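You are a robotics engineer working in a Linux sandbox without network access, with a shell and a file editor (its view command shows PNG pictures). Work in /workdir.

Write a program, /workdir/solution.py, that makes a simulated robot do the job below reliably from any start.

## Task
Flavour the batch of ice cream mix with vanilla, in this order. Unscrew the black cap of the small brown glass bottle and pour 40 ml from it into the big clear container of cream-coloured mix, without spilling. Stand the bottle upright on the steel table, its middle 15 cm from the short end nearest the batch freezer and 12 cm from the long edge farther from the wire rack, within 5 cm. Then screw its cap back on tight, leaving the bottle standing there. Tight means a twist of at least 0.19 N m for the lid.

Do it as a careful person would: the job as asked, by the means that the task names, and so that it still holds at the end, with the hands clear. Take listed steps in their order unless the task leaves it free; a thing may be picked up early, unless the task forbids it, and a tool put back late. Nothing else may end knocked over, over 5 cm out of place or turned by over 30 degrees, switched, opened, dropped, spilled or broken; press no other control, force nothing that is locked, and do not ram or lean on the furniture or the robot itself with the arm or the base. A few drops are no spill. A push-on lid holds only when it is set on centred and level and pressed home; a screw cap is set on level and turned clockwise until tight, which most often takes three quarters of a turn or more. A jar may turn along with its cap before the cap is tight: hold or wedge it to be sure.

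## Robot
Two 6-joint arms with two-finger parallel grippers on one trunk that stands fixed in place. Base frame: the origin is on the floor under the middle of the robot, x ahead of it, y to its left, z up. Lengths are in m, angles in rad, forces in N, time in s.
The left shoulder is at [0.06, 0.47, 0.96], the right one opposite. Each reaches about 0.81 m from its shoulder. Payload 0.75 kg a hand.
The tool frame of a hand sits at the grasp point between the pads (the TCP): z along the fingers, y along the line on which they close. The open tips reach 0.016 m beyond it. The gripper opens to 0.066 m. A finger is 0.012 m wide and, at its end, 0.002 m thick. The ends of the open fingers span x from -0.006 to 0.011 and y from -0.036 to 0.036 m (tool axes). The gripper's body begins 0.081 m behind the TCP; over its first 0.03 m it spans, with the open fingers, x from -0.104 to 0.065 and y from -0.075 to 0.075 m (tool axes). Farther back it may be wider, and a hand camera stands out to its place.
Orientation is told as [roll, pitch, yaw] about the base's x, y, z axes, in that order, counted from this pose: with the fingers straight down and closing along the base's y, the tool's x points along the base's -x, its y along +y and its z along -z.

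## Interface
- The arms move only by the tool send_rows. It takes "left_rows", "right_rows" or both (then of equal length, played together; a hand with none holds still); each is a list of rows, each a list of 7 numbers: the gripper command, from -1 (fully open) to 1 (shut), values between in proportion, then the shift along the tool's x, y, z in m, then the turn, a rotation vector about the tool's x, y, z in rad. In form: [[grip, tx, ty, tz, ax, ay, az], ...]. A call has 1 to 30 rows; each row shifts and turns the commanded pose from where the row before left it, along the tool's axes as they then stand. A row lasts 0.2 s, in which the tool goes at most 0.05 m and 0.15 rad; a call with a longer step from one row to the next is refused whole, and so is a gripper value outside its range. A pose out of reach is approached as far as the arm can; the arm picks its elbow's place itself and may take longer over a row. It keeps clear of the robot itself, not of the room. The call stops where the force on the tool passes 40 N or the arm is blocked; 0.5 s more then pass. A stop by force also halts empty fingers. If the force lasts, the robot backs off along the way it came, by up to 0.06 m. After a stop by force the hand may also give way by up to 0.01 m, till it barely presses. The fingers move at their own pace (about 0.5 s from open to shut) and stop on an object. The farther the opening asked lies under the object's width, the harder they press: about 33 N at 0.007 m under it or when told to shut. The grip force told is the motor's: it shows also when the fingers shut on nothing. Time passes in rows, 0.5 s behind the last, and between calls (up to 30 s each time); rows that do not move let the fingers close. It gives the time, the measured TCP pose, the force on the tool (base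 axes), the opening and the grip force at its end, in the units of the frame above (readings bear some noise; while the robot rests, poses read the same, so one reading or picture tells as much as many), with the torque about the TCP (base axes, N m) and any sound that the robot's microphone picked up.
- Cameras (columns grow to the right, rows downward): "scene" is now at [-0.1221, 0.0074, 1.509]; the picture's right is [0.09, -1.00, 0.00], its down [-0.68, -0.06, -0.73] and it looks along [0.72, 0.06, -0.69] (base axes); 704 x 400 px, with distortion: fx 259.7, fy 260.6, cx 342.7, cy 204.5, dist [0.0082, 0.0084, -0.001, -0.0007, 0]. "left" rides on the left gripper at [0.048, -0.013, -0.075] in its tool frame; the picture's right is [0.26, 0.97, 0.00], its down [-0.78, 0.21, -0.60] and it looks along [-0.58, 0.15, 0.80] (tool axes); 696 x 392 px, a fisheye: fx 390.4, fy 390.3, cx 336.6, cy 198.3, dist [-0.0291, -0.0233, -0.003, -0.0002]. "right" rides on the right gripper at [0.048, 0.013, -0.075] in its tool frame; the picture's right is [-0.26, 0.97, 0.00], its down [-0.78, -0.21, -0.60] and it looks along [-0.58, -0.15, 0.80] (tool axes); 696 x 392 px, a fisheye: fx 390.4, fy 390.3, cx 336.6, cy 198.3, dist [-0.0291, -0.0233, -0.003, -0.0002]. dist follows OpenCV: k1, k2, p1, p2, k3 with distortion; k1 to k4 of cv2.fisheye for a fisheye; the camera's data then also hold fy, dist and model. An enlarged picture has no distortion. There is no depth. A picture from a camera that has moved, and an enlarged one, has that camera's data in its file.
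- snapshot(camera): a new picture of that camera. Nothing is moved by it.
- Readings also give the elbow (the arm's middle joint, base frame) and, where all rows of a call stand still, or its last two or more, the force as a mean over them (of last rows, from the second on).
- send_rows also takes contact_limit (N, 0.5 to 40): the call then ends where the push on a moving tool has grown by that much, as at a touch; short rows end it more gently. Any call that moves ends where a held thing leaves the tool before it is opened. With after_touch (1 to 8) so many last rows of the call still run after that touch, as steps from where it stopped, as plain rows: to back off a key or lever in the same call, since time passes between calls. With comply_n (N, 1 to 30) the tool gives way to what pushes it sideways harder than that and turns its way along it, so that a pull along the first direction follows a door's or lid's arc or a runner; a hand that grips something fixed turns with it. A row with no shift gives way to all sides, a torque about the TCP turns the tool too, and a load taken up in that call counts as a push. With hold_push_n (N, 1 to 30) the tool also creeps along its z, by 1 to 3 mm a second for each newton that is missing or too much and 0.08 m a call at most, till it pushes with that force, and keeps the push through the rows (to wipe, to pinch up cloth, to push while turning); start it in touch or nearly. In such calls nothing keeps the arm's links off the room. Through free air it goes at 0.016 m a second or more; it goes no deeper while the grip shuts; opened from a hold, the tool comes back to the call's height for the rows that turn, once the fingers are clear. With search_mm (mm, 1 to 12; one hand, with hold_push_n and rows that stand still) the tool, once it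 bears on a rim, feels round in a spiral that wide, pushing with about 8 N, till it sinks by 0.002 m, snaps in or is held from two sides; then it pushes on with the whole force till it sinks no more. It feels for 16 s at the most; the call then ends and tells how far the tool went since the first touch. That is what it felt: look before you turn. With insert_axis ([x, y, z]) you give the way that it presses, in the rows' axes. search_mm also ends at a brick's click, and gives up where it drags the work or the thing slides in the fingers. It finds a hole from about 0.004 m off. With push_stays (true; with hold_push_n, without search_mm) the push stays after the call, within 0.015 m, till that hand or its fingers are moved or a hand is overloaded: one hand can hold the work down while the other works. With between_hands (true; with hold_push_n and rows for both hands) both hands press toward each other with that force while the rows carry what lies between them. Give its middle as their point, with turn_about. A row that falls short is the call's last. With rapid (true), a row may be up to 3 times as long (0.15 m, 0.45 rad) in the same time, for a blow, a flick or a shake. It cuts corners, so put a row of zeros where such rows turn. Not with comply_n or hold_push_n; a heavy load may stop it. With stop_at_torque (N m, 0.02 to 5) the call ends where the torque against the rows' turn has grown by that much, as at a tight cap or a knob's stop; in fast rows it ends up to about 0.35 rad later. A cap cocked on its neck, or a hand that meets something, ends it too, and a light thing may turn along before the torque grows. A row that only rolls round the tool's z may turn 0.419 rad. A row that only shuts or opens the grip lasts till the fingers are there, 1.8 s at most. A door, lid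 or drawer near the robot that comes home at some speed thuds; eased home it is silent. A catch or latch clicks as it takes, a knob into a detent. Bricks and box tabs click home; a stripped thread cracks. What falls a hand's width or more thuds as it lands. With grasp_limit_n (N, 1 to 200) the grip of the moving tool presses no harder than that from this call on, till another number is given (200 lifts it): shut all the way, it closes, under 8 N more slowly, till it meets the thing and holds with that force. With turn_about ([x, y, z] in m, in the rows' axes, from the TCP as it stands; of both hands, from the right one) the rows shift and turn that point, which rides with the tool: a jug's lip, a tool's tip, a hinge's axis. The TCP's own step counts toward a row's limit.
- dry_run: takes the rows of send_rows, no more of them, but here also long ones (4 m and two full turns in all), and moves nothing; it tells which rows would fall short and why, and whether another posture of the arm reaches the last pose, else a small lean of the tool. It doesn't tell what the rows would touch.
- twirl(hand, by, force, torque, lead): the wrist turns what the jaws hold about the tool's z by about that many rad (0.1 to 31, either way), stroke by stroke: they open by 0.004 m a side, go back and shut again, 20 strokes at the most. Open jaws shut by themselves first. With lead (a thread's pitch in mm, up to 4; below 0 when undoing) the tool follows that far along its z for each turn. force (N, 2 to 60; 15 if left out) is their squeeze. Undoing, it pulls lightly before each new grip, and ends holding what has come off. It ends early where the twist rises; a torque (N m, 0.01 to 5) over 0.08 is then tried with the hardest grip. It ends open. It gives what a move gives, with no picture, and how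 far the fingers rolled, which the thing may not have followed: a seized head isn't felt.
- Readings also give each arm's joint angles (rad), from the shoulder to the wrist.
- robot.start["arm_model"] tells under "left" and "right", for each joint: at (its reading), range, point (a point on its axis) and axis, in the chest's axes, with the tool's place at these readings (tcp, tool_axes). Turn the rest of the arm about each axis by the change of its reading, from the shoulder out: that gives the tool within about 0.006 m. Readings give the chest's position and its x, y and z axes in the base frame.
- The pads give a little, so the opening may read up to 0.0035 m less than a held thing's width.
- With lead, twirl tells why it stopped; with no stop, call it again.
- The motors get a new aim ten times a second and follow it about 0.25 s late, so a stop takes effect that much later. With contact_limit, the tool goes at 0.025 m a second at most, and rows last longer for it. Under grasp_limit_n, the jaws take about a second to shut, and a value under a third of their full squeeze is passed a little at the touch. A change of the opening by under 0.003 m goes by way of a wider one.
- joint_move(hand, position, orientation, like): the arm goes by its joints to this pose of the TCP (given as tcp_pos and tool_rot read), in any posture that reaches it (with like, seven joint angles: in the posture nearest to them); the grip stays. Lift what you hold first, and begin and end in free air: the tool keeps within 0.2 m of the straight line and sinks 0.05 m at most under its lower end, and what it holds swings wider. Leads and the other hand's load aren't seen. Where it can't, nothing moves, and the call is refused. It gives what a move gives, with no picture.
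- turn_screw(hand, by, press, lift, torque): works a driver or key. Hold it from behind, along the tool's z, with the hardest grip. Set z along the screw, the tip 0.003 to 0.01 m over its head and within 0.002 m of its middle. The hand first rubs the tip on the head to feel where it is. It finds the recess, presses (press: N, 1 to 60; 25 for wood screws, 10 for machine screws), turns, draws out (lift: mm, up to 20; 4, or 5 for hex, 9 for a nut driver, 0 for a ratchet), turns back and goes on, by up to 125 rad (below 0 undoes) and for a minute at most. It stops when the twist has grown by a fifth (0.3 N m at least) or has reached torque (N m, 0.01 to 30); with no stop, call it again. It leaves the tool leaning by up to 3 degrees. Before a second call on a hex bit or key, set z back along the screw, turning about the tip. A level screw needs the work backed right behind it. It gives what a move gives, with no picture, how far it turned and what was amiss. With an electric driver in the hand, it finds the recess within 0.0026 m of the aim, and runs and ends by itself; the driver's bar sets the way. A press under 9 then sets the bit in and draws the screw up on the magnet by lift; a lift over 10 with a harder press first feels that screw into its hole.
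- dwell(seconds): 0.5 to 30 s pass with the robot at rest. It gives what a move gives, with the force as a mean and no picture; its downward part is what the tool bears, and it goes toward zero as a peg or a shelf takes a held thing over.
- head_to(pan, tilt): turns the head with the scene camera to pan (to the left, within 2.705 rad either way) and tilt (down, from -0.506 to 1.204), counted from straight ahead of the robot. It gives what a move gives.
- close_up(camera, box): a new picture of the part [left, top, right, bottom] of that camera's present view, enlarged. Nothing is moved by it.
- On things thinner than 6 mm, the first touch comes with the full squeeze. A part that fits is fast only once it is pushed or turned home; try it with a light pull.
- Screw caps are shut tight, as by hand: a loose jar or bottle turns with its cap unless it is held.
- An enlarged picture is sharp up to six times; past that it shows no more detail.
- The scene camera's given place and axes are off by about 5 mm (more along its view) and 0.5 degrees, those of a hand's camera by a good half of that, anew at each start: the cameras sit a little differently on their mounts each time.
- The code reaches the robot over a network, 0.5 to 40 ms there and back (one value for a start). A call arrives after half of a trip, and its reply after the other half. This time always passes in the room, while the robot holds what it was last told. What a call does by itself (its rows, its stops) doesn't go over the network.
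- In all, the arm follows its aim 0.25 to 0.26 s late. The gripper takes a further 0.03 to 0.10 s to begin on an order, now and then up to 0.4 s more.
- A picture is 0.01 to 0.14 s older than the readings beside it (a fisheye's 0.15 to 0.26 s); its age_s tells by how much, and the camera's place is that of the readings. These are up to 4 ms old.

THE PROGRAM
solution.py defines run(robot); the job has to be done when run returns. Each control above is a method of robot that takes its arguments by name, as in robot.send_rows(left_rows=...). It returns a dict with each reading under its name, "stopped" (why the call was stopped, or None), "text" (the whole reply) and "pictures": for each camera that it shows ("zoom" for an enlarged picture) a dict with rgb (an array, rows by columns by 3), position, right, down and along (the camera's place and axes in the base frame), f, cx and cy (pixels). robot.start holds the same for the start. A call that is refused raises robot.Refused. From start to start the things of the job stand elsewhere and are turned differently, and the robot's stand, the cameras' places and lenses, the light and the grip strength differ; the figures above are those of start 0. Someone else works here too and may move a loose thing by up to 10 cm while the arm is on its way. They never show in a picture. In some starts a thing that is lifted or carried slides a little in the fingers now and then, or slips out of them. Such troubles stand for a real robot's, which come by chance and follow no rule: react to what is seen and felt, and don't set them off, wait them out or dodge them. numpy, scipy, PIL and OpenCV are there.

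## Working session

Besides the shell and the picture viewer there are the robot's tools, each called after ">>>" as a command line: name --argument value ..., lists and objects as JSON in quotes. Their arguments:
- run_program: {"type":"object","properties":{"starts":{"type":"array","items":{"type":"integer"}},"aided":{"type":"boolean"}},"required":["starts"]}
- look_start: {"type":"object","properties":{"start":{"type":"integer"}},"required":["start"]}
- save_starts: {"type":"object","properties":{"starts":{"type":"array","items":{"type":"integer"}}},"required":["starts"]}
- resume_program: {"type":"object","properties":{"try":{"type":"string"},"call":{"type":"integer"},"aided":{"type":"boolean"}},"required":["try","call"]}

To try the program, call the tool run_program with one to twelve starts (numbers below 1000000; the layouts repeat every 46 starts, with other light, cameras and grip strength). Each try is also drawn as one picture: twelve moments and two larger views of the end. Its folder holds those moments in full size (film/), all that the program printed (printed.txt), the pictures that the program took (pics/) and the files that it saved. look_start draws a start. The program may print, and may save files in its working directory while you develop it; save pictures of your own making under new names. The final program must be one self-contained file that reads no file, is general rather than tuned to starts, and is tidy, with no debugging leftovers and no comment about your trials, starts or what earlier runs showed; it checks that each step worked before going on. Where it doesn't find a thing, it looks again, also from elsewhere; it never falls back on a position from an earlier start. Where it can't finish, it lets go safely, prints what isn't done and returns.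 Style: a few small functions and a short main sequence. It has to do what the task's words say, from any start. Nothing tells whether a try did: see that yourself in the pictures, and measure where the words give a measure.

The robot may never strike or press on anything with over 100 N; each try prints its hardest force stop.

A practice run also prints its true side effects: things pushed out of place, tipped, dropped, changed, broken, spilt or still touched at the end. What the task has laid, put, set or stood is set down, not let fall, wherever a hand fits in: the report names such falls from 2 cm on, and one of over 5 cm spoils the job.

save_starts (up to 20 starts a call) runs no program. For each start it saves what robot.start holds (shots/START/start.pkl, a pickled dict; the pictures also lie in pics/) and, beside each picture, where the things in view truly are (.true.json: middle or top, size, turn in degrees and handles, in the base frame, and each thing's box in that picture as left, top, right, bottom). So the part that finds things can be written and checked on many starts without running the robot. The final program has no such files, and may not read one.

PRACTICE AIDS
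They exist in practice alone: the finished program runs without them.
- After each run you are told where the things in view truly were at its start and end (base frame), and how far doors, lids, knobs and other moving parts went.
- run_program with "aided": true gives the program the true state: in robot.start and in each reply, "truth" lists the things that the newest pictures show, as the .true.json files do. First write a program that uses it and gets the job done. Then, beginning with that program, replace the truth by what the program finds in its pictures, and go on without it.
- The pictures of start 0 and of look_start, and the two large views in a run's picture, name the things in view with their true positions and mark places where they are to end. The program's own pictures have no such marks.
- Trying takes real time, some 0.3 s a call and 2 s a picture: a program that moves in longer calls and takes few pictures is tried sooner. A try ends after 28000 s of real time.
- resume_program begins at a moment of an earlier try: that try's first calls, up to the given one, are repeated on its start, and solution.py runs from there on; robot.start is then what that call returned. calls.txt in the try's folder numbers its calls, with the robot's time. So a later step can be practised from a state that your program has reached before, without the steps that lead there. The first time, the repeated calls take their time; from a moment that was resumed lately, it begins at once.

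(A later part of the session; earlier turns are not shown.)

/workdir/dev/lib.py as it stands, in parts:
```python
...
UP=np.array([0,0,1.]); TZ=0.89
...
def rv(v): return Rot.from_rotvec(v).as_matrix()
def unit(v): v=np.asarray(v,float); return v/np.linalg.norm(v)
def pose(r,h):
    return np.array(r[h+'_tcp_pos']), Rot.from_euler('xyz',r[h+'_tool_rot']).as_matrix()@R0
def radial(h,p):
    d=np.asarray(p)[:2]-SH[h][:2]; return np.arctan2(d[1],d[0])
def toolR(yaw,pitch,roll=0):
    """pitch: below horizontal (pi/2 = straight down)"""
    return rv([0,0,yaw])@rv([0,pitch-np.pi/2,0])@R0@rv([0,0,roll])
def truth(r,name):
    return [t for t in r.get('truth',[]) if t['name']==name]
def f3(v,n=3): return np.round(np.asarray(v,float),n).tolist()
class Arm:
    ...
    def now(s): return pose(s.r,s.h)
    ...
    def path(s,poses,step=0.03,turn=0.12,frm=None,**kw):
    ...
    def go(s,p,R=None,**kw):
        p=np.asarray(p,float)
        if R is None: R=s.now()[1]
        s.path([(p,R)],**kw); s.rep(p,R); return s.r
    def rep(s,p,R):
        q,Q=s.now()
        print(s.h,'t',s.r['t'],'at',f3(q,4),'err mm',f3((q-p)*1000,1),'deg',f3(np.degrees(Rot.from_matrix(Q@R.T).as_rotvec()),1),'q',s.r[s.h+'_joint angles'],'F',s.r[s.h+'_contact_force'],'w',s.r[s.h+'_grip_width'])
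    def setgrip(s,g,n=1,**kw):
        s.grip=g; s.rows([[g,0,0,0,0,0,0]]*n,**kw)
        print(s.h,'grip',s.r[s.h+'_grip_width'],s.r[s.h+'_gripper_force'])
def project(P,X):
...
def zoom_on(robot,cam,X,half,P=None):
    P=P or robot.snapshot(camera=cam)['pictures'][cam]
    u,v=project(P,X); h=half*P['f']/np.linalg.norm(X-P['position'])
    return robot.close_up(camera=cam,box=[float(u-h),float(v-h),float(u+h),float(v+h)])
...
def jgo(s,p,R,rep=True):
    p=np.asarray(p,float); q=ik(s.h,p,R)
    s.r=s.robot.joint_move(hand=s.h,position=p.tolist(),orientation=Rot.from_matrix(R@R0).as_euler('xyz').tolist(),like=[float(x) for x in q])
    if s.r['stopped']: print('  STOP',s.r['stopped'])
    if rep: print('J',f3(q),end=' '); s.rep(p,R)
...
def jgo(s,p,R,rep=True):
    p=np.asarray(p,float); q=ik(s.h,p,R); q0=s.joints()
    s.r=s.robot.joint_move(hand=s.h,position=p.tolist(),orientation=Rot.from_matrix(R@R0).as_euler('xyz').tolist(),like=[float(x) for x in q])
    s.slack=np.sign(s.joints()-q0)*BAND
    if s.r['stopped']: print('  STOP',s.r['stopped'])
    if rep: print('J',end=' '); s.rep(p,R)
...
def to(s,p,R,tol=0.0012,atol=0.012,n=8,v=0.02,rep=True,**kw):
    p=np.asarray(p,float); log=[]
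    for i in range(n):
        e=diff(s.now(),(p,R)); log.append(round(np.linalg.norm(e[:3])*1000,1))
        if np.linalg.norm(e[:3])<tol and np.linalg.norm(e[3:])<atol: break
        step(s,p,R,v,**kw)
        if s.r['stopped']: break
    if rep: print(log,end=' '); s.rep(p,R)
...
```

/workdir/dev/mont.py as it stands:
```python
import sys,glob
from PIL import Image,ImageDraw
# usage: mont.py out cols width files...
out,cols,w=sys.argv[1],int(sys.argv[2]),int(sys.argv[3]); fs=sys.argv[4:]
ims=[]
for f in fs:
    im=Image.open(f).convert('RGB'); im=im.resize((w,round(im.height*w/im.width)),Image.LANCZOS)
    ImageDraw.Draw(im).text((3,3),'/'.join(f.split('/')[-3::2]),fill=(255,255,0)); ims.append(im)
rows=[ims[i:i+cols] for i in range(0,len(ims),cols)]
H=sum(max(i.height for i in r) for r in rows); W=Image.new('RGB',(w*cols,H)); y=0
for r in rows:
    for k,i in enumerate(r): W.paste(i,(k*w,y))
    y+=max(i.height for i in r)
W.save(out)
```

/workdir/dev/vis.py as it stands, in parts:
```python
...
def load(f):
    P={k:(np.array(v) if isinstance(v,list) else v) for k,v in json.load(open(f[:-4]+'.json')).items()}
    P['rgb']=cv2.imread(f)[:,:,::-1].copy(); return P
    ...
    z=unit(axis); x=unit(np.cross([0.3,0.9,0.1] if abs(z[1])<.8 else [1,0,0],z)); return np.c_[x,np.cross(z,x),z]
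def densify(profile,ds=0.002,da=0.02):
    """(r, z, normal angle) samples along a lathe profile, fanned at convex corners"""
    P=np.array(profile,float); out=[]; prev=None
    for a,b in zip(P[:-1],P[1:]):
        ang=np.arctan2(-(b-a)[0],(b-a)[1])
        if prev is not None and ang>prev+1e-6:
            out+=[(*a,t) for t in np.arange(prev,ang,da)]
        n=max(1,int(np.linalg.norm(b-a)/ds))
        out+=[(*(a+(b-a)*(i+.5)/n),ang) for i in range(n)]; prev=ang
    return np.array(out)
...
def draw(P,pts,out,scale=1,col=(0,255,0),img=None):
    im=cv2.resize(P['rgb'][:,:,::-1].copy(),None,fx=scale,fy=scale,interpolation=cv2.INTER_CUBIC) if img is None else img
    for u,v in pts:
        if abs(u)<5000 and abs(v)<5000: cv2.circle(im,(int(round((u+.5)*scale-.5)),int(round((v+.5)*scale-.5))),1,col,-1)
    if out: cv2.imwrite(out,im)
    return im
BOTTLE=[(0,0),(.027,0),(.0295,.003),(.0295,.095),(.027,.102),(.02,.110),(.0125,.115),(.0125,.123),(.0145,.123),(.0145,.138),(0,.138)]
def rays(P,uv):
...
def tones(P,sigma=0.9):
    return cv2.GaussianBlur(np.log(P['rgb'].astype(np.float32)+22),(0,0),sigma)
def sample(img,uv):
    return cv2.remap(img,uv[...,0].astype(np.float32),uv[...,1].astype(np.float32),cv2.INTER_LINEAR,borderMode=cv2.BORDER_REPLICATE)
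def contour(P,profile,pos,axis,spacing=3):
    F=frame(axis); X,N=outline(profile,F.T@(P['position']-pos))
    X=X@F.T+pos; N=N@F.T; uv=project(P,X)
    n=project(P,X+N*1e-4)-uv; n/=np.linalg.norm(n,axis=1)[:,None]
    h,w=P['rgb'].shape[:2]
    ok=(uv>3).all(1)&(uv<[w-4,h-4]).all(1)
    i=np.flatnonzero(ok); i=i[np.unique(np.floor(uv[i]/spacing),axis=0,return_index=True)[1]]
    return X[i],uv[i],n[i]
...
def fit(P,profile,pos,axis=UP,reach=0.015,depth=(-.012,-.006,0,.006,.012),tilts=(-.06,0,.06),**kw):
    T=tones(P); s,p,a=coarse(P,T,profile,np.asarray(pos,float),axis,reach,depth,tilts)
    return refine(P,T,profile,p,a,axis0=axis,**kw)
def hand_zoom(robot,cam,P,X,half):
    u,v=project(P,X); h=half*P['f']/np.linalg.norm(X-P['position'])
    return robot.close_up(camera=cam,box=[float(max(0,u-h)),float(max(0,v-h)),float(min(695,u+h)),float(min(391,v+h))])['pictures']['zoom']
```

View /workdir/pics/a.png

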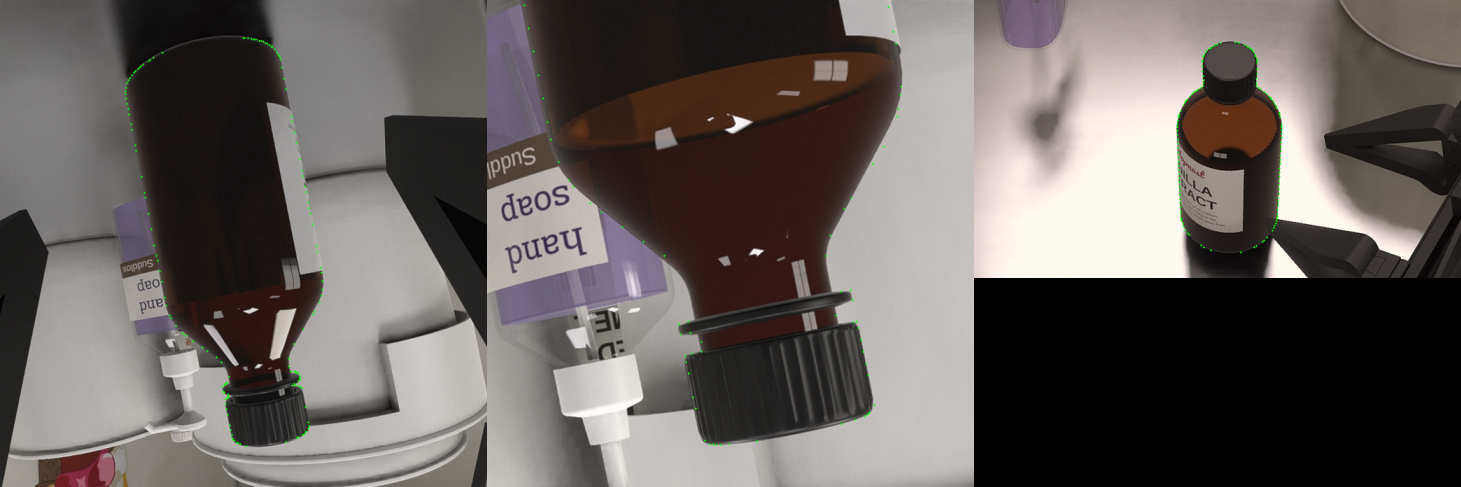

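```bash
cd /workdir; sed -i 's/^BOTTLE=.*/BODY=[(0,0),(.027,0),(.0287,.001),(.0295,.003),(.0295,.083),(.0290,.0868),(.0272,.091),(.0239,.095),(.0142,.1066),(.0123,.1095),(.0115,.113),(.0115,.1174),(.0144,.1177),(.0144,.1191),(.0115,.1194)]\nBOTTLE=BODY+[(.0115,.123),(.0146,.123),(.0146,.137),(.0137,.138),(0,.138)]/; s/ds=0.002,da=0.02/ds=0.0008,da=0.02/' dev/vis.py
python3 dev/mont.py pics/a.png 4 400 shots/{1,2,3,4,5,6}/pics/000_{left,right}.png; python3 - <<'E'
import pickle,numpy as np,sys
sys.path.insert(0,'dev'); from lib import *
for s in range(6):
    d=pickle.load(open(f'shots/{s}/start.pkl','rb'))
    for h in ('left','right'):
        P=d['pictures'][h]; p,R=pose(d,h)
        print(s,h,f3(R.T@(P['position']-p),4),f3(R.T@P['along']),f3(R.T@P['right']),P['f'],P['cx'],P['cy'],P['dist'])
E
```

```text
0 left [0.0486, -0.012, -0.0741] [-0.576, 0.153, 0.803] [0.256, 0.967, -0.0] 390.4 336.6 198.3 [-0.0291 -0.0233 -0.003  -0.0002]
0 right [0.0488, 0.0119, -0.075] [-0.578, -0.152, 0.802] [-0.257, 0.966, -0.001] 390.4 336.6 198.3 [-0.0291 -0.0233 -0.003  -0.0002]
1 left [0.0479, -0.0133, -0.0743] [-0.577, 0.151, 0.803] [0.256, 0.967, 0.001] 390.4 336.6 198.3 [-0.0291 -0.0233 -0.003  -0.0002]
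1 right [0.0483, 0.0137, -0.0748] [-0.577, -0.154, 0.802] [-0.256, 0.967, 0.002] 390.4 336.6 198.3 [-0.0291 -0.0233 -0.003  -0.0002]
2 left [0.0488, -0.013, -0.0744] [-0.578, 0.151, 0.802] [0.255, 0.967, 0.001] 390.4 336.6 198.3 [-0.0291 -0.0233 -0.003  -0.0002]
2 right [0.0475, 0.0129, -0.0749] [-0.578, -0.154, 0.802] [-0.258, 0.966, 0.0] 390.4 336.6 198.3 [-0.0291 -0.0233 -0.003  -0.0002]
3 left [0.0473, -0.0123, -0.0746] [-0.578, 0.152, 0.802] [0.255, 0.967, 0.0] 390.4 336.6 198.3 [-0.0291 -0.0233 -0.003  -0.0002]
3 right [0.0488, 0.0127, -0.0747] [-0.578, -0.153, 0.802] [-0.256, 0.967, 0.0] 390.4 336.6 198.3 [-0.0291 -0.0233 -0.003  -0.0002]
4 left [0.0485, -0.012, -0.0744] [-0.576, 0.151, 0.803] [0.255, 0.967, 0.001] 390.4 336.6 198.3 [-0.0291 -0.0233 -0.003  -0.0002]
4 right [0.0483, 0.012, -0.0748] [-0.576, -0.154, 0.803] [-0.257, 0.966, 0.002] 390.4 336.6 198.3 [-0.0291 -0.0233 -0.003  -0.0002]
5 left [0.0476, -0.0126, -0.0742] [-0.577, 0.154, 0.802] [0.256, 0.966, -0.001] 390.4 336.6 198.3 [-0.0291 -0.0233 -0.003  -0.0002]
5 right [0.0486, 0.0125, -0.0748] [-0.576, -0.151, 0.803] [-0.255, 0.967, -0.002] 390.4 336.6 198.3 [-0.0291 -0.0233 -0.003  -0.0002]
```

View /workdir/pics/a.png

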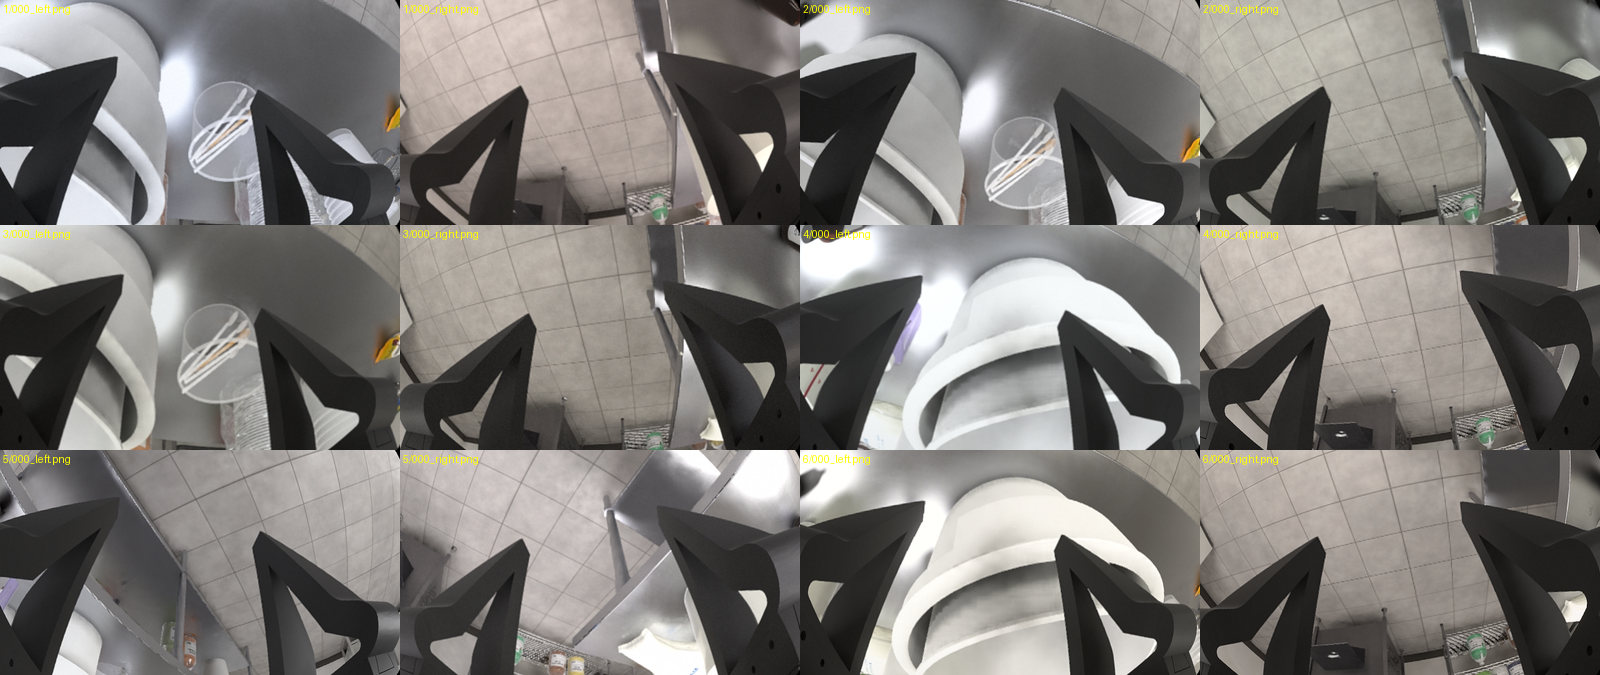

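```bash
cd /workdir; cat > t1.py <<'E'
import sys,time,pickle; sys.path.insert(0,'dev')
from vis import *
def cam_in_tool(P,h,off=np.zeros(6)):
    s=1 if h=='right' else -1
    al=unit([-.5771,-.1528*s,.8023]); ri=np.array([-.256*s,.9667,0]); ri=unit(ri-al*(ri@al)); dn=np.cross(al,ri); Q=rv(off[3:])
    return dict(P,position=np.array([.0482,.0127*s,-.0747])+off[:3],right=Q@ri,down=Q@dn,along=Q@al)
pics=[]
for s in range(34):
    d=pickle.load(open(f'shots/{s}/start.pkl','rb'))
    for h in ('left','right'): pics.append((h,d['pictures'][h],d[h+'_grip_width']))
A=[]
for s in range(34):
    d=pickle.load(open(f'shots/{s}/start.pkl','rb'))
    for h,sg in (('left',-1),('right',1)):
        P=d['pictures'][h]; p,R=pose(d,h); m=np.array([1,sg,1])
        A.append(np.r_[R.T@(P['position']-p)*m,R.T@P['along']*m,R.T@P['right']*m*sg])
print(f3(np.mean(A,0),4),f3(np.std(A,0),4))
C=cam_in_tool(pics[1][1],'right')
def onplane(uv,ax,val):
    d=rays(C,np.array(uv,float)); return C['position']+d*(val-C['position'][ax])/d[ax]
for uv,y in [((216,142),-.035),((229,172),-.033),((204,380),-.033),((472,79),.035),((477,124),.033),((600,380),.033),((560,260),.033)]: print(uv,f3(onplane(uv,1,y),4))
for uv in [(85,245),(150,192),(650,115),(560,92)]: print(uv,[f3(onplane(uv,0,x),4) for x in (.006,.01)])
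E
python3 t1.py
```

```text
[0.0483, 0.0126, -0.0746, -0.5767, -0.1526, 0.8026, -0.2558, 0.9667, -0.0] [0.0006, 0.0006, 0.0004, 0.0008, 0.001, 0.0006, 0.0009, 0.0002, 0.0011]
(216, 142) [0.0067, -0.035, 0.0234]
(229, 172) [-0.0016, -0.033, 0.0186]
(204, 380) [-0.0156, -0.033, -0.0401]
(472, 79) [0.0151, 0.035, 0.005]
(477, 124) [0.0077, 0.033, -0.0024]
(600, 380) [0.005, 0.033, -0.061]
(560, 260) [0.0081, 0.033, -0.0434]
(85, 245) [[0.006, -0.0675, -0.013], [0.01, -0.0599, -0.0189]]
(150, 192) [[0.006, -0.0516, 0.0052], [0.01, -0.0455, -0.0024]]
(650, 115) [[0.006, 0.0791, -0.0093], [0.01, 0.0729, -0.0155]]
(560, 92) [[0.006, 0.0607, 0.0092], [0.01, 0.0562, 0.0013]]
```

```bash
cd /workdir; cat > t2.py <<'E'
exec(open('t1.py').read().split('A=[]')[0])
# mean mask
M=np.zeros((392,696))
for h,P,w in pics:
    if h=='right': M+=(P['rgb'].mean(2)<62)
M/=34
im=cv2.cvtColor((255*(1-M)).astype(np.uint8),cv2.COLOR_GRAY2BGR)
for c in cv2.findContours((M>.5).astype(np.uint8),cv2.RETR_LIST,cv2.CHAIN_APPROX_NONE)[0]:
    if len(c)>300:
        a=cv2.approxPolyDP(c,3,True); print(a[:,0].tolist()); cv2.polylines(im,[a],True,(0,0,255))
cv2.imwrite('pics/a.png',im)
E
python3 t2.py
```

```text
[[347, 380], [342, 379], [345, 376], [341, 373], [330, 374], [325, 381], [322, 370], [315, 375], [311, 370], [314, 366], [306, 371], [292, 357], [285, 358], [280, 366], [272, 361], [272, 356], [270, 362], [260, 362], [253, 355], [249, 359], [241, 355], [241, 359], [235, 355], [208, 355], [206, 301], [226, 180], [212, 153], [205, 154], [58, 255], [45, 269], [17, 271], [5, 283], [6, 288], [1, 288], [8, 296], [7, 307], [11, 303], [16, 308], [16, 322], [30, 348], [24, 350], [25, 355], [15, 357], [8, 351], [5, 360], [0, 358], [0, 391], [96, 391], [54, 355], [50, 342], [59, 331], [69, 332], [97, 323],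 [155, 265], [149, 294], [137, 315], [127, 353], [122, 357], [117, 391], [326, 391], [337, 382], [347, 385]]
[[461, 92], [461, 121], [529, 271], [570, 391], [695, 391], [695, 229], [688, 220], [684, 223], [680, 218], [678, 205], [682, 196], [684, 200], [683, 174], [687, 175], [687, 169], [693, 173], [695, 127], [675, 137], [660, 132], [643, 133], [586, 114]]
```

```bash
cd /workdir; cat > t2.py <<'E'
exec(open('t1.py').read().split('A=[]')[0])
C=cam_in_tool(pics[1][1],'right')
def tri(u1,u2):
    r=least_squares(lambda x:np.r_[project(C,x*[1,-1,1])-u1,project(C,x)-u2],[0,.033,.01]); return r.x,r.fun
a,e=tri((209,150),(461,90)); print(f3(a,4),e)
b,e=tri((226,180),(461,121)); print(f3(b,4),e)
def onplane(uv,ax,val):
    d=rays(C,np.array(uv,float)); return C['position']+d*(val-C['position'][ax])/d[ax]
c=onplane((529,271),1,b[1]); print(c,onplane((206,301),1,-b[1]))
r=least_squares(lambda x:np.r_[project(C,x)-(586,114),np.cross(np.append(project(C,x*[1,-1,1])-(205,154),0),np.append(unit([58-205,255-154]),0))[2]],[.01,.05,0]); d=r.x; print(d)
F=np.array([d,a,b,c])
def fpts(F):
    segs=[(F[0],F[1],14),(F[1],F[2],8),(F[2],F[3],14)]
    X=np.vstack([p+(q-p)*np.linspace(.12,.88,n)[:,None] for p,q,n in segs]); Tn=np.vstack([np.tile(q-p,(n,1)) for p,q,n in segs])
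    return np.vstack([X,X*[1,-1,1]]),np.vstack([Tn,-Tn*[1,-1,1]])
def geom(C,F):
    X,Tn=fpts(F); uv=project(C,X); t=project(C,X+Tn*1e-3)-uv; t/=np.linalg.norm(t,axis=1)[:,None]
    return X,uv,np.c_[-t[:,1],t[:,0]]
Ts=[tones(P) for h,P,w in pics]
offs_all=np.zeros((len(pics),6))
g=np.arange(-.007,.0071,.0007); D=np.array(np.meshgrid(g,g,g)).reshape(3,-1).T
for i,(h,P,w) in enumerate(pics):
    C=cam_in_tool(P,h); X,uv,n=geom(C,F); q=project(C,X[None]-D[:,None]); G=Ts[i].mean(2)
    s=np.clip(sample(G,q+n*3)-sample(G,q-n*3),-.5,.5).mean(1); offs_all[i,:3]=D[s.argmax()]
print('coarse',f3(offs_all[:4,:3]*1000,1))
for it,w_ in enumerate((5,4,3,2,2)):
    obs=[]
    for i,(h,P,w) in enumerate(pics):
        C=cam_in_tool(P,h,offs_all[i]); X,uv,n=geom(C,F); o=np.arange(-w_,w_+.01,.2)
        pts=uv[:,None]+n[:,None]*o[None,:,None]; G=cv2.GaussianBlur(P['rgb'].mean(2).astype(np.float32),(0,0),.8)
        E=sample(G,pts+n[:,None])-sample(G,pts-n[:,None]); k=E.argmax(1)
        obs.append((uv+n*o[k,None],n,(E.max(1)>8)*1.))
    def res(x):
        Fx=x[:12].reshape(4,3); O=x[12:].reshape(-1,6); X,_=fpts(Fx); out=[]
        for i,(h,P,w) in enumerate(pics):
            e,n,wt=obs[i]; out.append(((project(cam_in_tool(P,h,O[i]),X)-e)*n).sum(1)*wt); out.append(O[i]/np.array([.002]*3+[.004]*3)*.4)
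        out.append([(Fx[2,1]-.033)*1e4,(Fx[0,1]-F[0,1])*1e3,(Fx[3,2]-F[3,2])*1e3])
        return np.concatenate(out)
    from scipy.sparse import lil_matrix
    n1=78; S=lil_matrix((len(pics)*n1+3,12+6*len(pics))); S[:,:12]=1
    for i in range(len(pics)): S[i*n1:(i+1)*n1,12+6*i:18+6*i]=1
    r=least_squares(res,np.r_[F.ravel(),offs_all.ravel()],loss='soft_l1',f_scale=.5,jac_sparsity=S,x_scale=1e-3,max_nfev=15)
    F=r.x[:12].reshape(4,3); offs_all=r.x[12:].reshape(-1,6)
    print(it,f3(F,4),'med res',np.median(np.abs(r.fun)),'p90',np.percentile(np.abs(r.fun),90))
print('mean',f3(offs_all[0::2].mean(0)*1000,2),f3(offs_all[1::2].mean(0)*1000,2),'std',f3(offs_all.std(0)*1000,2)); print(f3(offs_all[:4]*1000,1))
ims=[]
for i in (0,1):
    h,P,w=pics[i]; ims.append(draw(P,geom(cam_in_tool(P,h,offs_all[i]),F)[1],None))
cv2.imwrite('pics/a.png',np.hstack(ims)); np.save('dev/offs.npy',offs_all)
E
time python3 t2.py
```

```text
[0.0075, 0.035, 0.0172] [ 0.03275503  0.11180854 -0.01950708 -0.10526065]
[-0.0022, 0.034, 0.017] [-0.69132136 -2.69046717  0.49998338  2.52081163]
[-0.00751343  0.03404695 -0.0317587 ] [-0.01082908 -0.03404695 -0.02156513]
[ 0.00948336  0.05690786 -0.0097951 ]
coarse [[1.4, 0.7, -5.6], [-2.8, -3.5, 0.0], [3.5, 2.8, -2.1], [1.4, 1.4, -4.9]]
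0 [[0.0141, 0.0573, -0.0219], [0.0067, 0.0352, 0.0206], [-0.0036, 0.0347, 0.0193], [-0.0178, 0.0382, -0.0314]] med res 0.18382139535978892 p90 0.5495443797526002
1 [[0.019, 0.0541, -0.0327], [0.0085, 0.0333, 0.0175], [-0.0016, 0.033, 0.0167], [-0.0177, 0.0372, -0.0315]] med res 0.16496063733119637 p90 0.4365304816383116
2 [[0.0199, 0.0544, -0.0359], [0.0085, 0.0333, 0.0175], [-0.0016, 0.033, 0.0167], [-0.0178, 0.0372, -0.0315]] med res 0.16756103152524113 p90 0.43632797907258203
3 [[0.0199, 0.0544, -0.036], [0.0085, 0.0333, 0.0175], [-0.0016, 0.033, 0.0167], [-0.0178, 0.0372, -0.0315]] med res 0.17235285303457543 p90 0.43192981856076906
4 [[0.02, 0.0544, -0.0363], [0.0085, 0.0333, 0.0175], [-0.0016, 0.033, 0.0167], [-0.0178, 0.0372, -0.0315]] med res 0.18144536255050062 p90 0.423263030872334
mean [-0.2, 0.48, 0.68, -0.76, 0.66, -4.9] [0.07, 0.06, -0.21, -2.46, -0.65, 2.94] std [1.92, 1.8, 2.65, 3.31, 3.03, 6.18]
[[-0.5, 0.4, 1.6, 0.5, 3.1, -3.3], [-3.5, -2.7, 4.9, 4.5, -3.4, 7.6], [2.5, 2.4, 2.2, -4.2, 0.4, -3.4], [0.6, 1.4, -1.0, -6.1, -0.6, 4.9]]
real	0m22.210s
user	0m22.073s
sys	0m0.608s
```

View /workdir/pics/a.png

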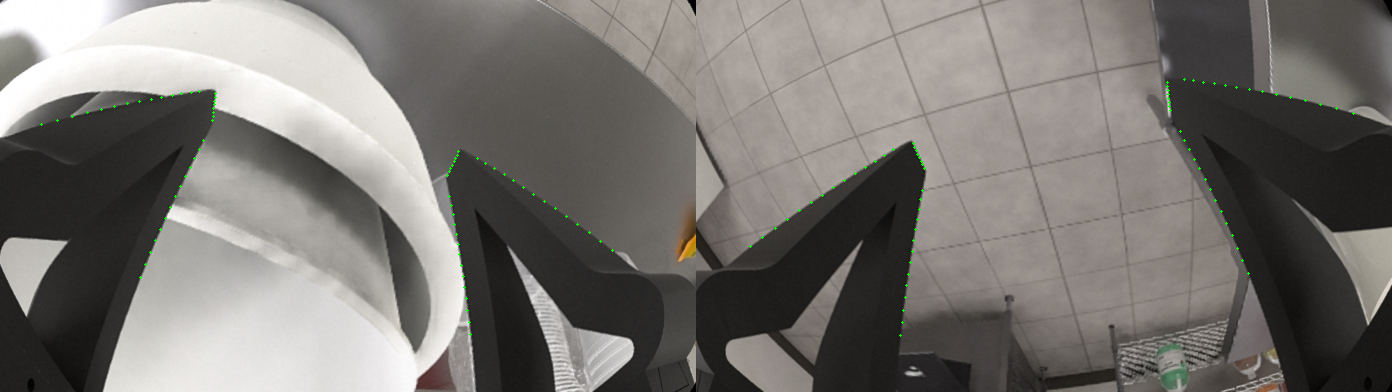

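```bash
cd /workdir; cat >> dev/vis.py <<'E'
FINGER=np.array([[0.0199,0.0544,-0.036],[0.0085,0.0333,0.0175],[-0.0016,0.033,0.0167],[-0.0178,0.0372,-0.0315]])
def mounted(P,h,off):
    s=1 if h=='right' else -1
    al=unit([-.5767,-.1526*s,.8026]); ri=np.array([-.2558*s,.9667,0]); ri=unit(ri-al*(ri@al)); Q=rv(off[3:])
    return dict(P,position=np.array([.0483,.0126*s,-.0746])+off[:3],right=Q@ri,down=Q@np.cross(al,ri),along=Q@al)
def calibrate(P,h):
    F=FINGER; segs=[(F[0],F[1],.35,14),(F[1],F[2],.12,8),(F[2],F[3],.1,14)]
    X=np.vstack([p+(q-p)*np.linspace(a,.9,n)[:,None] for p,q,a,n in segs]); Tn=np.vstack([np.tile(q-p,(n,1)) for p,q,a,n in segs])
    X=np.vstack([X,X*[1,-1,1]]); Tn=np.vstack([Tn,-Tn*[1,-1,1]])
    off=np.zeros(6); C=mounted(P,h,off); t=project(C,X+Tn*1e-3)-project(C,X); t/=np.linalg.norm(t,axis=1)[:,None]; n=np.c_[-t[:,1],t[:,0]]
    g=np.arange(-.009,.0091,.0007); D=np.array(np.meshgrid(g,g,g)).reshape(3,-1).T; q=project(C,X[None]-D[:,None]); G=tones(P).mean(2)
    off[:3]=D[np.clip(sample(G,q+n*3)-sample(G,q-n*3),-.5,.5).mean(1).argmax()]
    G=cv2.GaussianBlur(P['rgb'].mean(2).astype(np.float32),(0,0),.8)
    for w in (4,3,2):
        uv=project(mounted(P,h,off),X); o=np.arange(-w,w+.01,.2); pts=uv[:,None]+n[:,None]*o[None,:,None]
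        E=sample(G,pts+n[:,None])-sample(G,pts-n[:,None]); e=uv+n*o[E.argmax(1),None]; wt=E.max(1)>8
        r=least_squares(lambda x:np.r_[((project(mounted(P,h,x),X)-e)*n).sum(1)*wt,x/np.repeat([.003,.002],3)*.5],off,loss='soft_l1',f_scale=.5,x_scale=1e-3); off=r.x
    return off,float(np.mean(wt&(np.abs(r.fun[:-6])<.8)))
def view(s,P=None):
    """hand picture with the calibrated camera, placed by the read tool pose"""
    P=P or s.robot.snapshot(camera=s.h)['pictures'][s.h]
    C=mounted(P,s.h,s.off); p,R=s.now()
    return dict(C,position=p+R@C['position'],right=R@C['right'],down=R@C['down'],along=R@C['along'])
Arm.view=view
def mkarm(robot,h,off=None):
    a=Arm(robot,h)
    if off is None: a.off,q=calibrate(robot.start['pictures'][h],h); print(h,'cal',f3(a.off*1000,1),q)
    else: a.off=np.array(off)/1000
    return a
import pickle
_n=[0]
def dbg(P,prof,p,a,tag=''):
    _n[0]+=1; draw(P,contour(P,prof,p,a,5)[1],f'd{_n[0]:02d}{tag}.png')
    pickle.dump((P,prof,p,a),open(f'd{_n[0]:02d}{tag}.pkl','wb'))
def tr(r,*names):
    for t in r.get('truth',[]):
        if t['name'] in names and t['centre'][1]<.45: print('   TRUE',t['name'][:7],t['centre'],'yaw',t['yaw'],'tilt',t['tilt'],{k:v for k,v in t.items() if k not in('name','centre','yaw','tilt','size','foot_top_z')})
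def peek(robot,X,half=.08):
    r=robot.snapshot(camera='scene'); tr(r,'lid','vanilla extract bottle')
    return zoom_on(robot,'scene',np.asarray(X),half,r['pictures']['scene'])
E
cat > solution.py <<'E'
import sys; sys.path.insert(0,'/workdir/dev')
from vis import *
def run(robot):
    b0=np.array(truth(robot.start,'vanilla extract bottle')[0]['centre']); b0[2]=TZ
    R=mkarm(robot,'right'); L=mkarm(robot,'left')
    b=b0.copy(); a=UP; pit=np.radians(12)
    for i,back in enumerate((.11,.06,.06,.03,-.003)):
        yaw=radial('right',b); u=np.array([np.cos(yaw),np.sin(yaw),0]); G=toolR(yaw,pit); g=b+UP*.062
        if i==0: R.jgo(g-u*back+UP*0.06,G)
        R.to(g-u*back,G)
        P=R.view(); b,a,q=fit(P,BOTTLE,b,a,reach=.015 if i==0 else .005,depth=np.arange(-.016,.017,.004) if i==0 else (-.003,0,.003)); dbg(P,BOTTLE,b,a)
        print('  seen',f3((b+a*.06-b0-UP*.06)*1000,1),f3(np.degrees(a[:2]),1),round(q,2))
    R.setgrip(1,2); peek(robot,b0+UP*.07)
    P=R.view(); b,a,q=fit(P,BOTTLE,b,a,reach=.005,depth=(-.003,0,.003)); dbg(P,BOTTLE,b,a); print('  seen',f3((b+a*.06-b0-UP*.06)*1000,1),f3(np.degrees(a[:2]),1),round(q,2))
    b=b0.copy(); a=UP
    yl=radial('left',b); D=toolR(yl,np.pi/2)
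    L.grip=-.5
    L.go([0.25,0.45,1.22])
    L.jgo([0.25,0.2,1.2],D)
    L.jgo(b+UP*0.2,D)
    for i,up in enumerate((.04,.02,.003)):
        L.to(b+a*.138+UP*up,D)
        P=L.view(); b,a,q=fit(P,BOTTLE,b,a,reach=.015 if i==0 else .005,depth=np.arange(-.016,.017,.004) if i==0 else (-.003,0,.003)); dbg(P,BOTTLE,b,a)
        print('  seen',f3((b+a*.138-b0-UP*.138)*1000,1),f3(np.degrees(a[:2]),1),round(q,2))
    robot.snapshot(camera='right'); peek(robot,b0+UP*.12)
E
```

```text
(no output)
```

>>> run_program --starts '[0]' --aided true

```text
start 0: the program ran to its end; ended at 35 s after 46 calls; force stops 0; side effects: vanilla extract is still touched; picture: runs/013_start0/film.png
truly, at the start (base frame, m): vanilla extract bottle middle [0.321, 0.051, 0.957], turned -145.0 degrees; clear mix container middle [0.545, -0.095, 1.032], turned 95.0 degrees; big white pail middle [0.45, 0.421, 1.007], turned -20.0 degrees; tall white ice cream tub middle [0.45, 0.421, 1.027], turned -90.0 degrees; white tasting spoon middle [0.471, 0.661, 0.951], turned -50.0 degrees; soap pump middle [0.479, 0.2, 1.066], slid to -0.0 (shut 0.0, open 0.013); white tasting spoon middle [0.48, 0.678, 0.946], turned -58.0 degrees; caramel-stained tasting spoon middle [0.491, 0.686, 0.943], turned -66.0 degrees; tub of tasting spoons middle [0.49, 0.688, 0.946], turned -90.0 degrees; lilac hand soap middle [0.475, 0.203, 0.965], turned 2.0 degrees; lid middle [0.321, 0.051, 1.021], turned -145.0 degrees; lid middle [0.745, 0.528, 1.183], turned -80.0 degrees
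truly, at the end (base frame, m): vanilla extract bottle middle [0.32, 0.05, 0.957], turned -144.0 degrees; clear mix container middle [0.545, -0.095, 1.032], turned 95.0 degrees; lid middle [0.32, 0.05, 1.021], turned -144.0 degrees; lilac hand soap middle [0.475, 0.203, 0.965], turned 2.0 degrees; tall white ice cream tub middle [0.45, 0.421, 1.027], turned -90.0 degrees; big white pail middle [0.45, 0.421, 1.007], turned -20.0 degrees
truly, parts that move: soap pump slides from 0 (shut) to 13 (open) mm: -0 at the start, -0 to -0 on the way, -0 at the end
, 1.2, 3.3] [0.5, -0.8] 0.65
[np.float64(3.6), np.float64(2.1), np.float64(1.7), np.float64(2.0), np.float64(1.6), np.float64(1.0), np.float64(0.9)] right t 15.7 at [0.2932, -0.001, 0.9559] err mm [0.6, -0.3, 0.6] deg [0.4, 0.1, -0.2] q [1.11, 0.284, 0.0, 2.185, -0.002, -0.693, 0.005] F [0.2, -1.8, 6.6] w 0.0659
  seen [-1.2, 1.1, 3.4] [0.9, -0.5] 0.68
[np.float64(29.5), np.float64(1.9), np.float64(1.6), np.float64(1.1)] right t 18.5 at [0.3058, 0.0268, 0.9552] err mm [0.2, 1.0, -0.2] deg [-0.4, -0.4, 0.1] q [1.11, 0.351, 0.0, 2.061, -0.002, -0.628, -0.009] F [2.1, 5.9, -5.9] w 0.0659
  seen [-2.3, 0.6, 1.9] [0.9, -0.5] 0.7
[np.float64(31.0), np.float64(2.1), np.float64(1.4), np.float64(3.8), np.float64(1.0)] right t 21.9 at [0.3193, 0.0554, 0.9547] err mm [0.3, 0.6, 0.8] deg [0.5, 0.2, -0.1] q [1.112, 0.429, 0.0, 1.93, 0.0, -0.585, 0.005] F [4.7, 9.8, -5.6] w 0.0659
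  seen [-2.0, -0.3, -1.2] [0.5, -0.9] 0.85
right grip 0.055 32.6
   TRUE vanilla [0.32, 0.051, 0.957] yaw -144.0 tilt 0 {}
   TRUE lid [0.32, 0.051, 1.021] yaw -144.0 tilt 0 {}
  seen [-3.4, 0.3, -0.5] [0.1, -1.4] 0.82
left t 25.4 at [0.2533, 0.4496, 1.2152] err mm [3.3, -0.4, -4.8] deg [0.2, 0.7, -0.0] q [0.11, -0.396, 0.0, 1.422, -0.005, 2.124, 0.112] F [0.0, 0.6, -9.6] w 0.05
J left t 27.1 at [0.2502, 0.2025, 1.1963] err mm [0.2, 2.5, -3.7] deg [0.9, 0.6, 0.4] q [0.953, 0.019, 0.0, 1.077, -0.002, 2.065, -0.056] F [-7.6, 11.2, -12.2] w 0.05
J left t 28.5 at [0.3211, 0.0534, 1.0835] err mm [0.1, 2.4, -6.5] deg [1.2, 0.6, -0.1] q [1.012, 0.588, 0.0, 0.618, -0.002, 1.96, -0.005] F [-13.3, 22.2, -12.2] w 0.05
[np.float64(15.7), np.float64(5.0), np.float64(1.1)] left t 30.2 at [0.3203, 0.0506, 1.0672] err mm [-0.7, -0.4, -0.8] deg [-0.1, 0.1, -0.0] q [1.014, 0.536, 0.0, 0.766, 0.003, 1.841, 0.0] F [15.2, -25.0, 10.5] w 0.05
  seen [4.2, 4.7, -11.1] [0.5, -1.2] 0.66
[np.float64(31.1), np.float64(1.4), np.float64(2.3), np.float64(1.9), np.float64(0.8)] left t 33.8 at [0.3252, 0.0564, 1.0365] err mm [0.0, 0.7, -0.4] deg [0.3, 0.3, -0.0] q [1.0, 0.497, 0.0, 0.937, 0.002, 1.716, -0.014] F [-12.9, 19.3, -10.9] w 0.05
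  seen [2.9, 3.5, -5.5] [1.0, -2.4] 0.74
[np.float64(11.3), np.float64(0.9)] left t 34.7 at [0.3247, 0.0545, 1.0253] err mm [0.8, -0.0, -0.2] deg [0.2, 0.2, 0.2] q [1.004, 0.496, 0.0, 0.976, 0.002, 1.676, -0.007] F [13.3, -19.6, 7.9] w 0.05
  seen [2.8, 2.7, -7.6] [1.4, -3.2] 0.75
   TRUE vanilla [0.32, 0.05, 0.957] yaw -144.0 tilt 0 {}
   TRUE lid [0.32, 0.05, 1.021] yaw -144.0 tilt 0 {}
```

```bash
cd /workdir; sed -i 's/log.append(round(np.linalg.norm(e\[:3\])\*1000,1))/log.append(round(float(np.linalg.norm(e[:3]))*1000,1))/' dev/lib.py; D=$(./last); sed 's/np.float64//g' ${D}printed.txt | grep -v '^\[' | cut -c1-200;  tail -3 ${D}calls.txt; python3 dev/mont.py pics/a.png 3 520 ${D}d0{1,3,4,6,7,8,9}.png $(ls ${D}pics/*right.png | tail -1) $(ls ${D}pics/*zoom.png | tail -1)
```

```text
right cal [-3.8, -2.8, 4.6, 2.8, -1.3, 7.0] 0.9166666666666666
left cal [-0.6, 0.4, 1.5, 0.8, 1.5, -3.1] 0.9583333333333334
J right t 4.2 at [0.2726, -0.0477, 1.0105] err mm [0.9, -0.4, -1.5] deg [-0.5, 0.2, -0.1] q [1.105, 0.002, 0.0, 2.327, -0.002, -0.539, 0.0] F [2.4, -0.1, 8.4] w 0.0659
  seen [0.6, 4.0, 1.7] [0.2, -1.1] 0.74
  seen [-1.2, 1.2, 3.3] [0.5, -0.8] 0.65
  seen [-1.2, 1.1, 3.4] [0.9, -0.5] 0.68
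  seen [-2.3, 0.6, 1.9] [0.9, -0.5] 0.7
  seen [-2.0, -0.3, -1.2] [0.5, -0.9] 0.85
right grip 0.055 32.6
   TRUE vanilla [0.32, 0.051, 0.957] yaw -144.0 tilt 0 {}
   TRUE lid [0.32, 0.051, 1.021] yaw -144.0 tilt 0 {}
  seen [-3.4, 0.3, -0.5] [0.1, -1.4] 0.82
left t 25.4 at [0.2533, 0.4496, 1.2152] err mm [3.3, -0.4, -4.8] deg [0.2, 0.7, -0.0] q [0.11, -0.396, 0.0, 1.422, -0.005, 2.124, 0.112] F [0.0, 0.6, -9.6] w 0.05
J left t 27.1 at [0.2502, 0.2025, 1.1963] err mm [0.2, 2.5, -3.7] deg [0.9, 0.6, 0.4] q [0.953, 0.019, 0.0, 1.077, -0.002, 2.065, -0.056] F [-7.6, 11.2, -12.2] w 0.05
J left t 28.5 at [0.3211, 0.0534, 1.0835] err mm [0.1, 2.4, -6.5] deg [1.2, 0.6, -0.1] q [1.012, 0.588, 0.0, 0.618, -0.002, 1.96, -0.005] F [-13.3, 22.2, -12.2] w 0.05
  seen [4.2, 4.7, -11.1] [0.5, -1.2] 0.66
  seen [2.9, 3.5, -5.5] [1.0, -2.4] 0.74
  seen [2.8, 2.7, -7.6] [1.4, -3.2] 0.75
   TRUE vanilla [0.32, 0.05, 0.957] yaw -144.0 tilt 0 {}
   TRUE lid [0.32, 0.05, 1.021] yaw -144.0 tilt 0 {}
44 34.9 s snapshot
45 35.0 s snapshot
46 35.0 s close_up
```

View /workdir/pics/a.png

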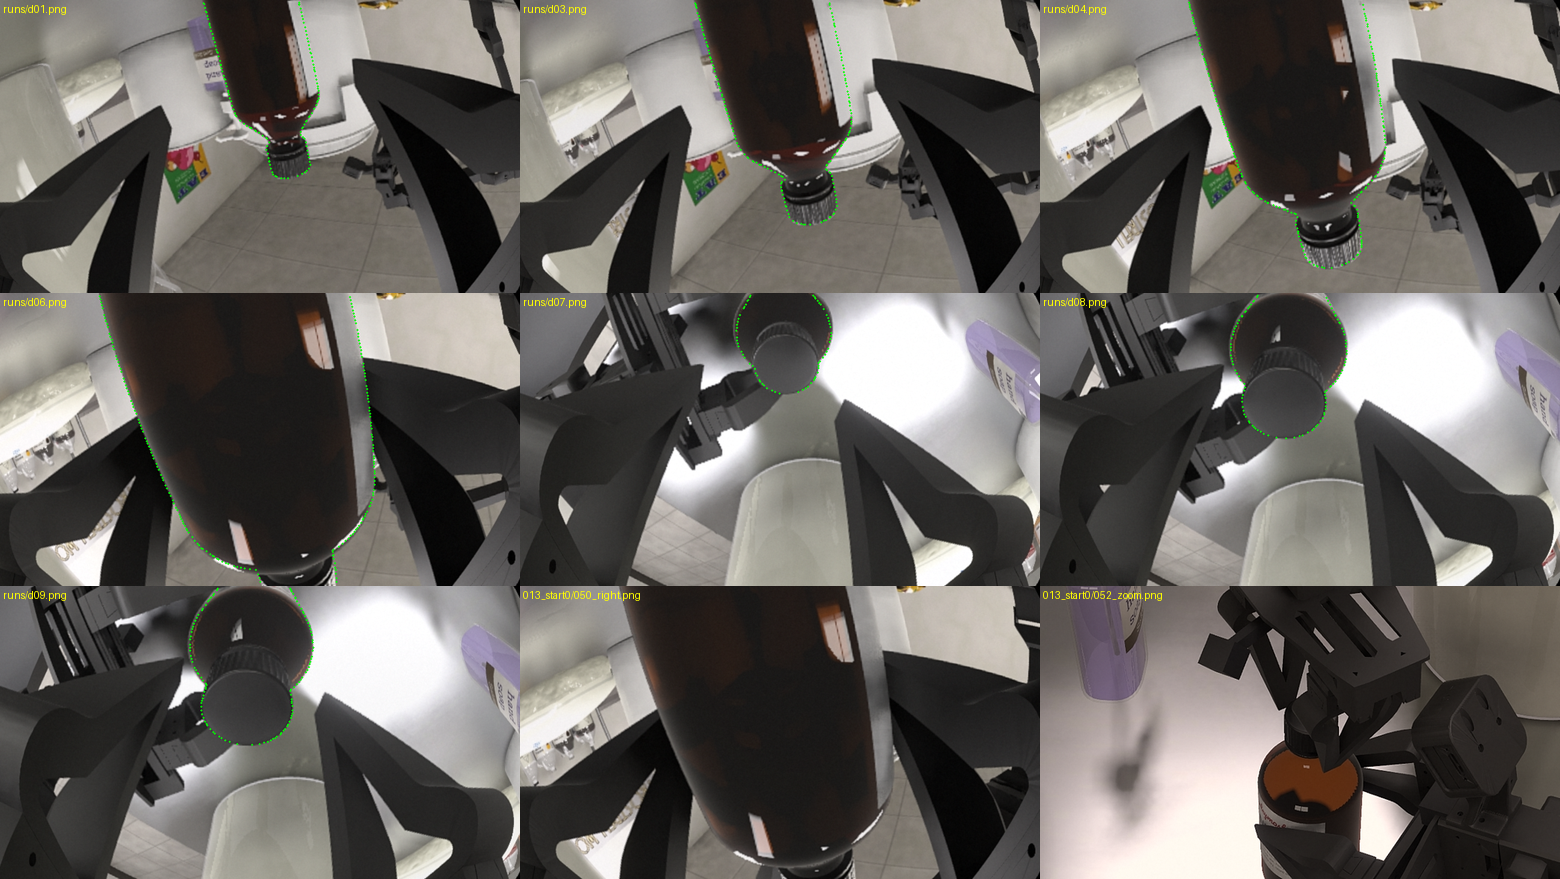

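```bash
cd /workdir; cat >> dev/vis.py <<'E'
def resume(robot,offs):
    robot.start=robot.dwell(seconds=.5); return [mkarm(robot,h,o) for h,o in zip(('right','left'),offs)]
def extra(r): return {k:v for k,v in r.items() if not k.startswith(('left_','right_','chest','head','text','truth','pictures'))}
OFF0=([-3.8, -2.8, 4.6, 2.8, -1.3, 7.0],[-0.6, 0.4, 1.5, 0.8, 1.5, -3.1])
E
cat > solution.py <<'E'
import sys; sys.path.insert(0,'/workdir/dev')
from vis import *
def run(robot):
    R,L=resume(robot,OFF0); R.grip=1
    p,D=L.now()
    P=L.view(); hand_zoom(robot,'left',P,p-UP*.015,.04)
    L.setgrip(1,2); L.rep(p,D)
    c=np.array([.32,.05,1.0])
    peek(robot,c)
    for k in range(2):
        L.r=robot.twirl(hand='left',by=-9,force=30,torque=1.0,lead=-3); print(extra(L.r)); L.rep(p,D); R.r=L.r; R.rep(*R.now())
        peek(robot,c); L.view()
        if L.r['left_grip_width']<.03: break
E
```

```text
(no output)
```

>>> resume_program --try "013_start0" --call 46 --aided true

```text
start 0: the program ran to its end; ended at 76 s after 10 calls; force stops 0; side effects: vanilla extract is still touched; vanilla extract/cap is still touched; picture: runs/014_start0/film.png
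truly, at the start (base frame, m): vanilla extract bottle middle [0.321, 0.051, 0.957], turned -145.0 degrees; clear mix container middle [0.545, -0.095, 1.032], turned 95.0 degrees; big white pail middle [0.45, 0.421, 1.007], turned -20.0 degrees; tall white ice cream tub middle [0.45, 0.421, 1.027], turned -90.0 degrees; white tasting spoon middle [0.471, 0.661, 0.951], turned -50.0 degrees; soap pump middle [0.479, 0.2, 1.066], slid to -0.0 (shut 0.0, open 0.013); white tasting spoon middle [0.48, 0.678, 0.946], turned -58.0 degrees; caramel-stained tasting spoon middle [0.491, 0.686, 0.943], turned -66.0 degrees; tub of tasting spoons middle [0.49, 0.688, 0.946], turned -90.0 degrees; lilac hand soap middle [0.475, 0.203, 0.965], turned 2.0 degrees; lid middle [0.321, 0.051, 1.021], turned -145.0 degrees; lid middle [0.745, 0.528, 1.183], turned -80.0 degrees
truly, at the end (base frame, m): vanilla extract bottle middle [0.319, 0.051, 0.958], turned -144.0 degrees; clear mix container middle [0.545, -0.095, 1.032], turned 95.0 degrees; lid middle [0.32, 0.051, 1.023], turned 6.0 degrees; lilac hand soap middle [0.475, 0.203, 0.965], turned 2.0 degrees; big white pail middle [0.45, 0.421, 1.007], turned -20.0 degrees; tall white ice cream tub middle [0.45, 0.421, 1.027], turned -90.0 degrees
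truly, parts that move: soap pump slides from 0 (shut) to 13 (open) mm: -0 at the start, -0 to -0 on the way, -0 at the end
left grip 0.0274 33.0
left t 37.3 at [0.3239, 0.054, 1.0237] err mm [-0.2, -0.3, -0.3] deg [-0.2, 0.0, 0.0] q [1.004, 0.492, 0.0, 0.986, 0.003, 1.665, -0.003] F [13.6, -21.3, 7.8] w 0.0274
   TRUE vanilla [0.32, 0.05, 0.958] yaw -144.0 tilt 0 {}
   TRUE lid [0.32, 0.05, 1.021] yaw -144.0 tilt 0 {}
{'stopped': 'the arm has no room for the strokes', 't': 75.6, 'fingers rolled': -2.67, 'strokes': 5}
left t 75.6 at [0.3227, 0.0568, 1.0133] err mm [-1.4, 2.5, -10.7] deg [0.8, 0.5, 175.5] q [1.002, 0.469, 0.0, 1.059, 0.009, 1.607, 3.056] F [-1.6, -2.4, 2.0] w 0.0251
right t 75.6 at [0.3187, 0.0541, 0.9548] err mm [0.0, 0.0, 0.0] deg [0.0, 0.0, 0.0] q [1.112, 0.424, 0.0, 1.936, -0.005, -0.578, 0.012] F [0.2, 0.0, 0.3] w 0.055
   TRUE vanilla [0.319, 0.051, 0.958] yaw -144.0 tilt 1 {}
   TRUE lid [0.32, 0.051, 1.023] yaw 6.0 tilt 1 {}
```

```bash
cd /workdir; D=$(./last); cat ${D}calls.txt | tail -12; ls ${D}pics; python3 dev/mont.py pics/a.png 3 520 $(ls ${D}pics/*zoom.png | tail -3) $(ls ${D}pics/*left.png | tail -1)
```

```text
45 35.0 s snapshot
46 35.0 s close_up
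47 36.1 s dwell
48 36.1 s snapshot
49 36.2 s close_up
50 37.3 s send_rows
51 37.4 s snapshot
52 37.4 s close_up
53 75.6 s twirl
54 75.6 s snapshot
55 75.7 s close_up
56 75.7 s snapshot
053_zoom.json
053_zoom.png
055_left.json
055_left.png
056_zoom.json
056_zoom.png
058_scene.json
058_scene.png
059_zoom.json
059_zoom.png
062_scene.json
062_scene.png
063_zoom.json
063_zoom.png
064_left.json
064_left.png
```

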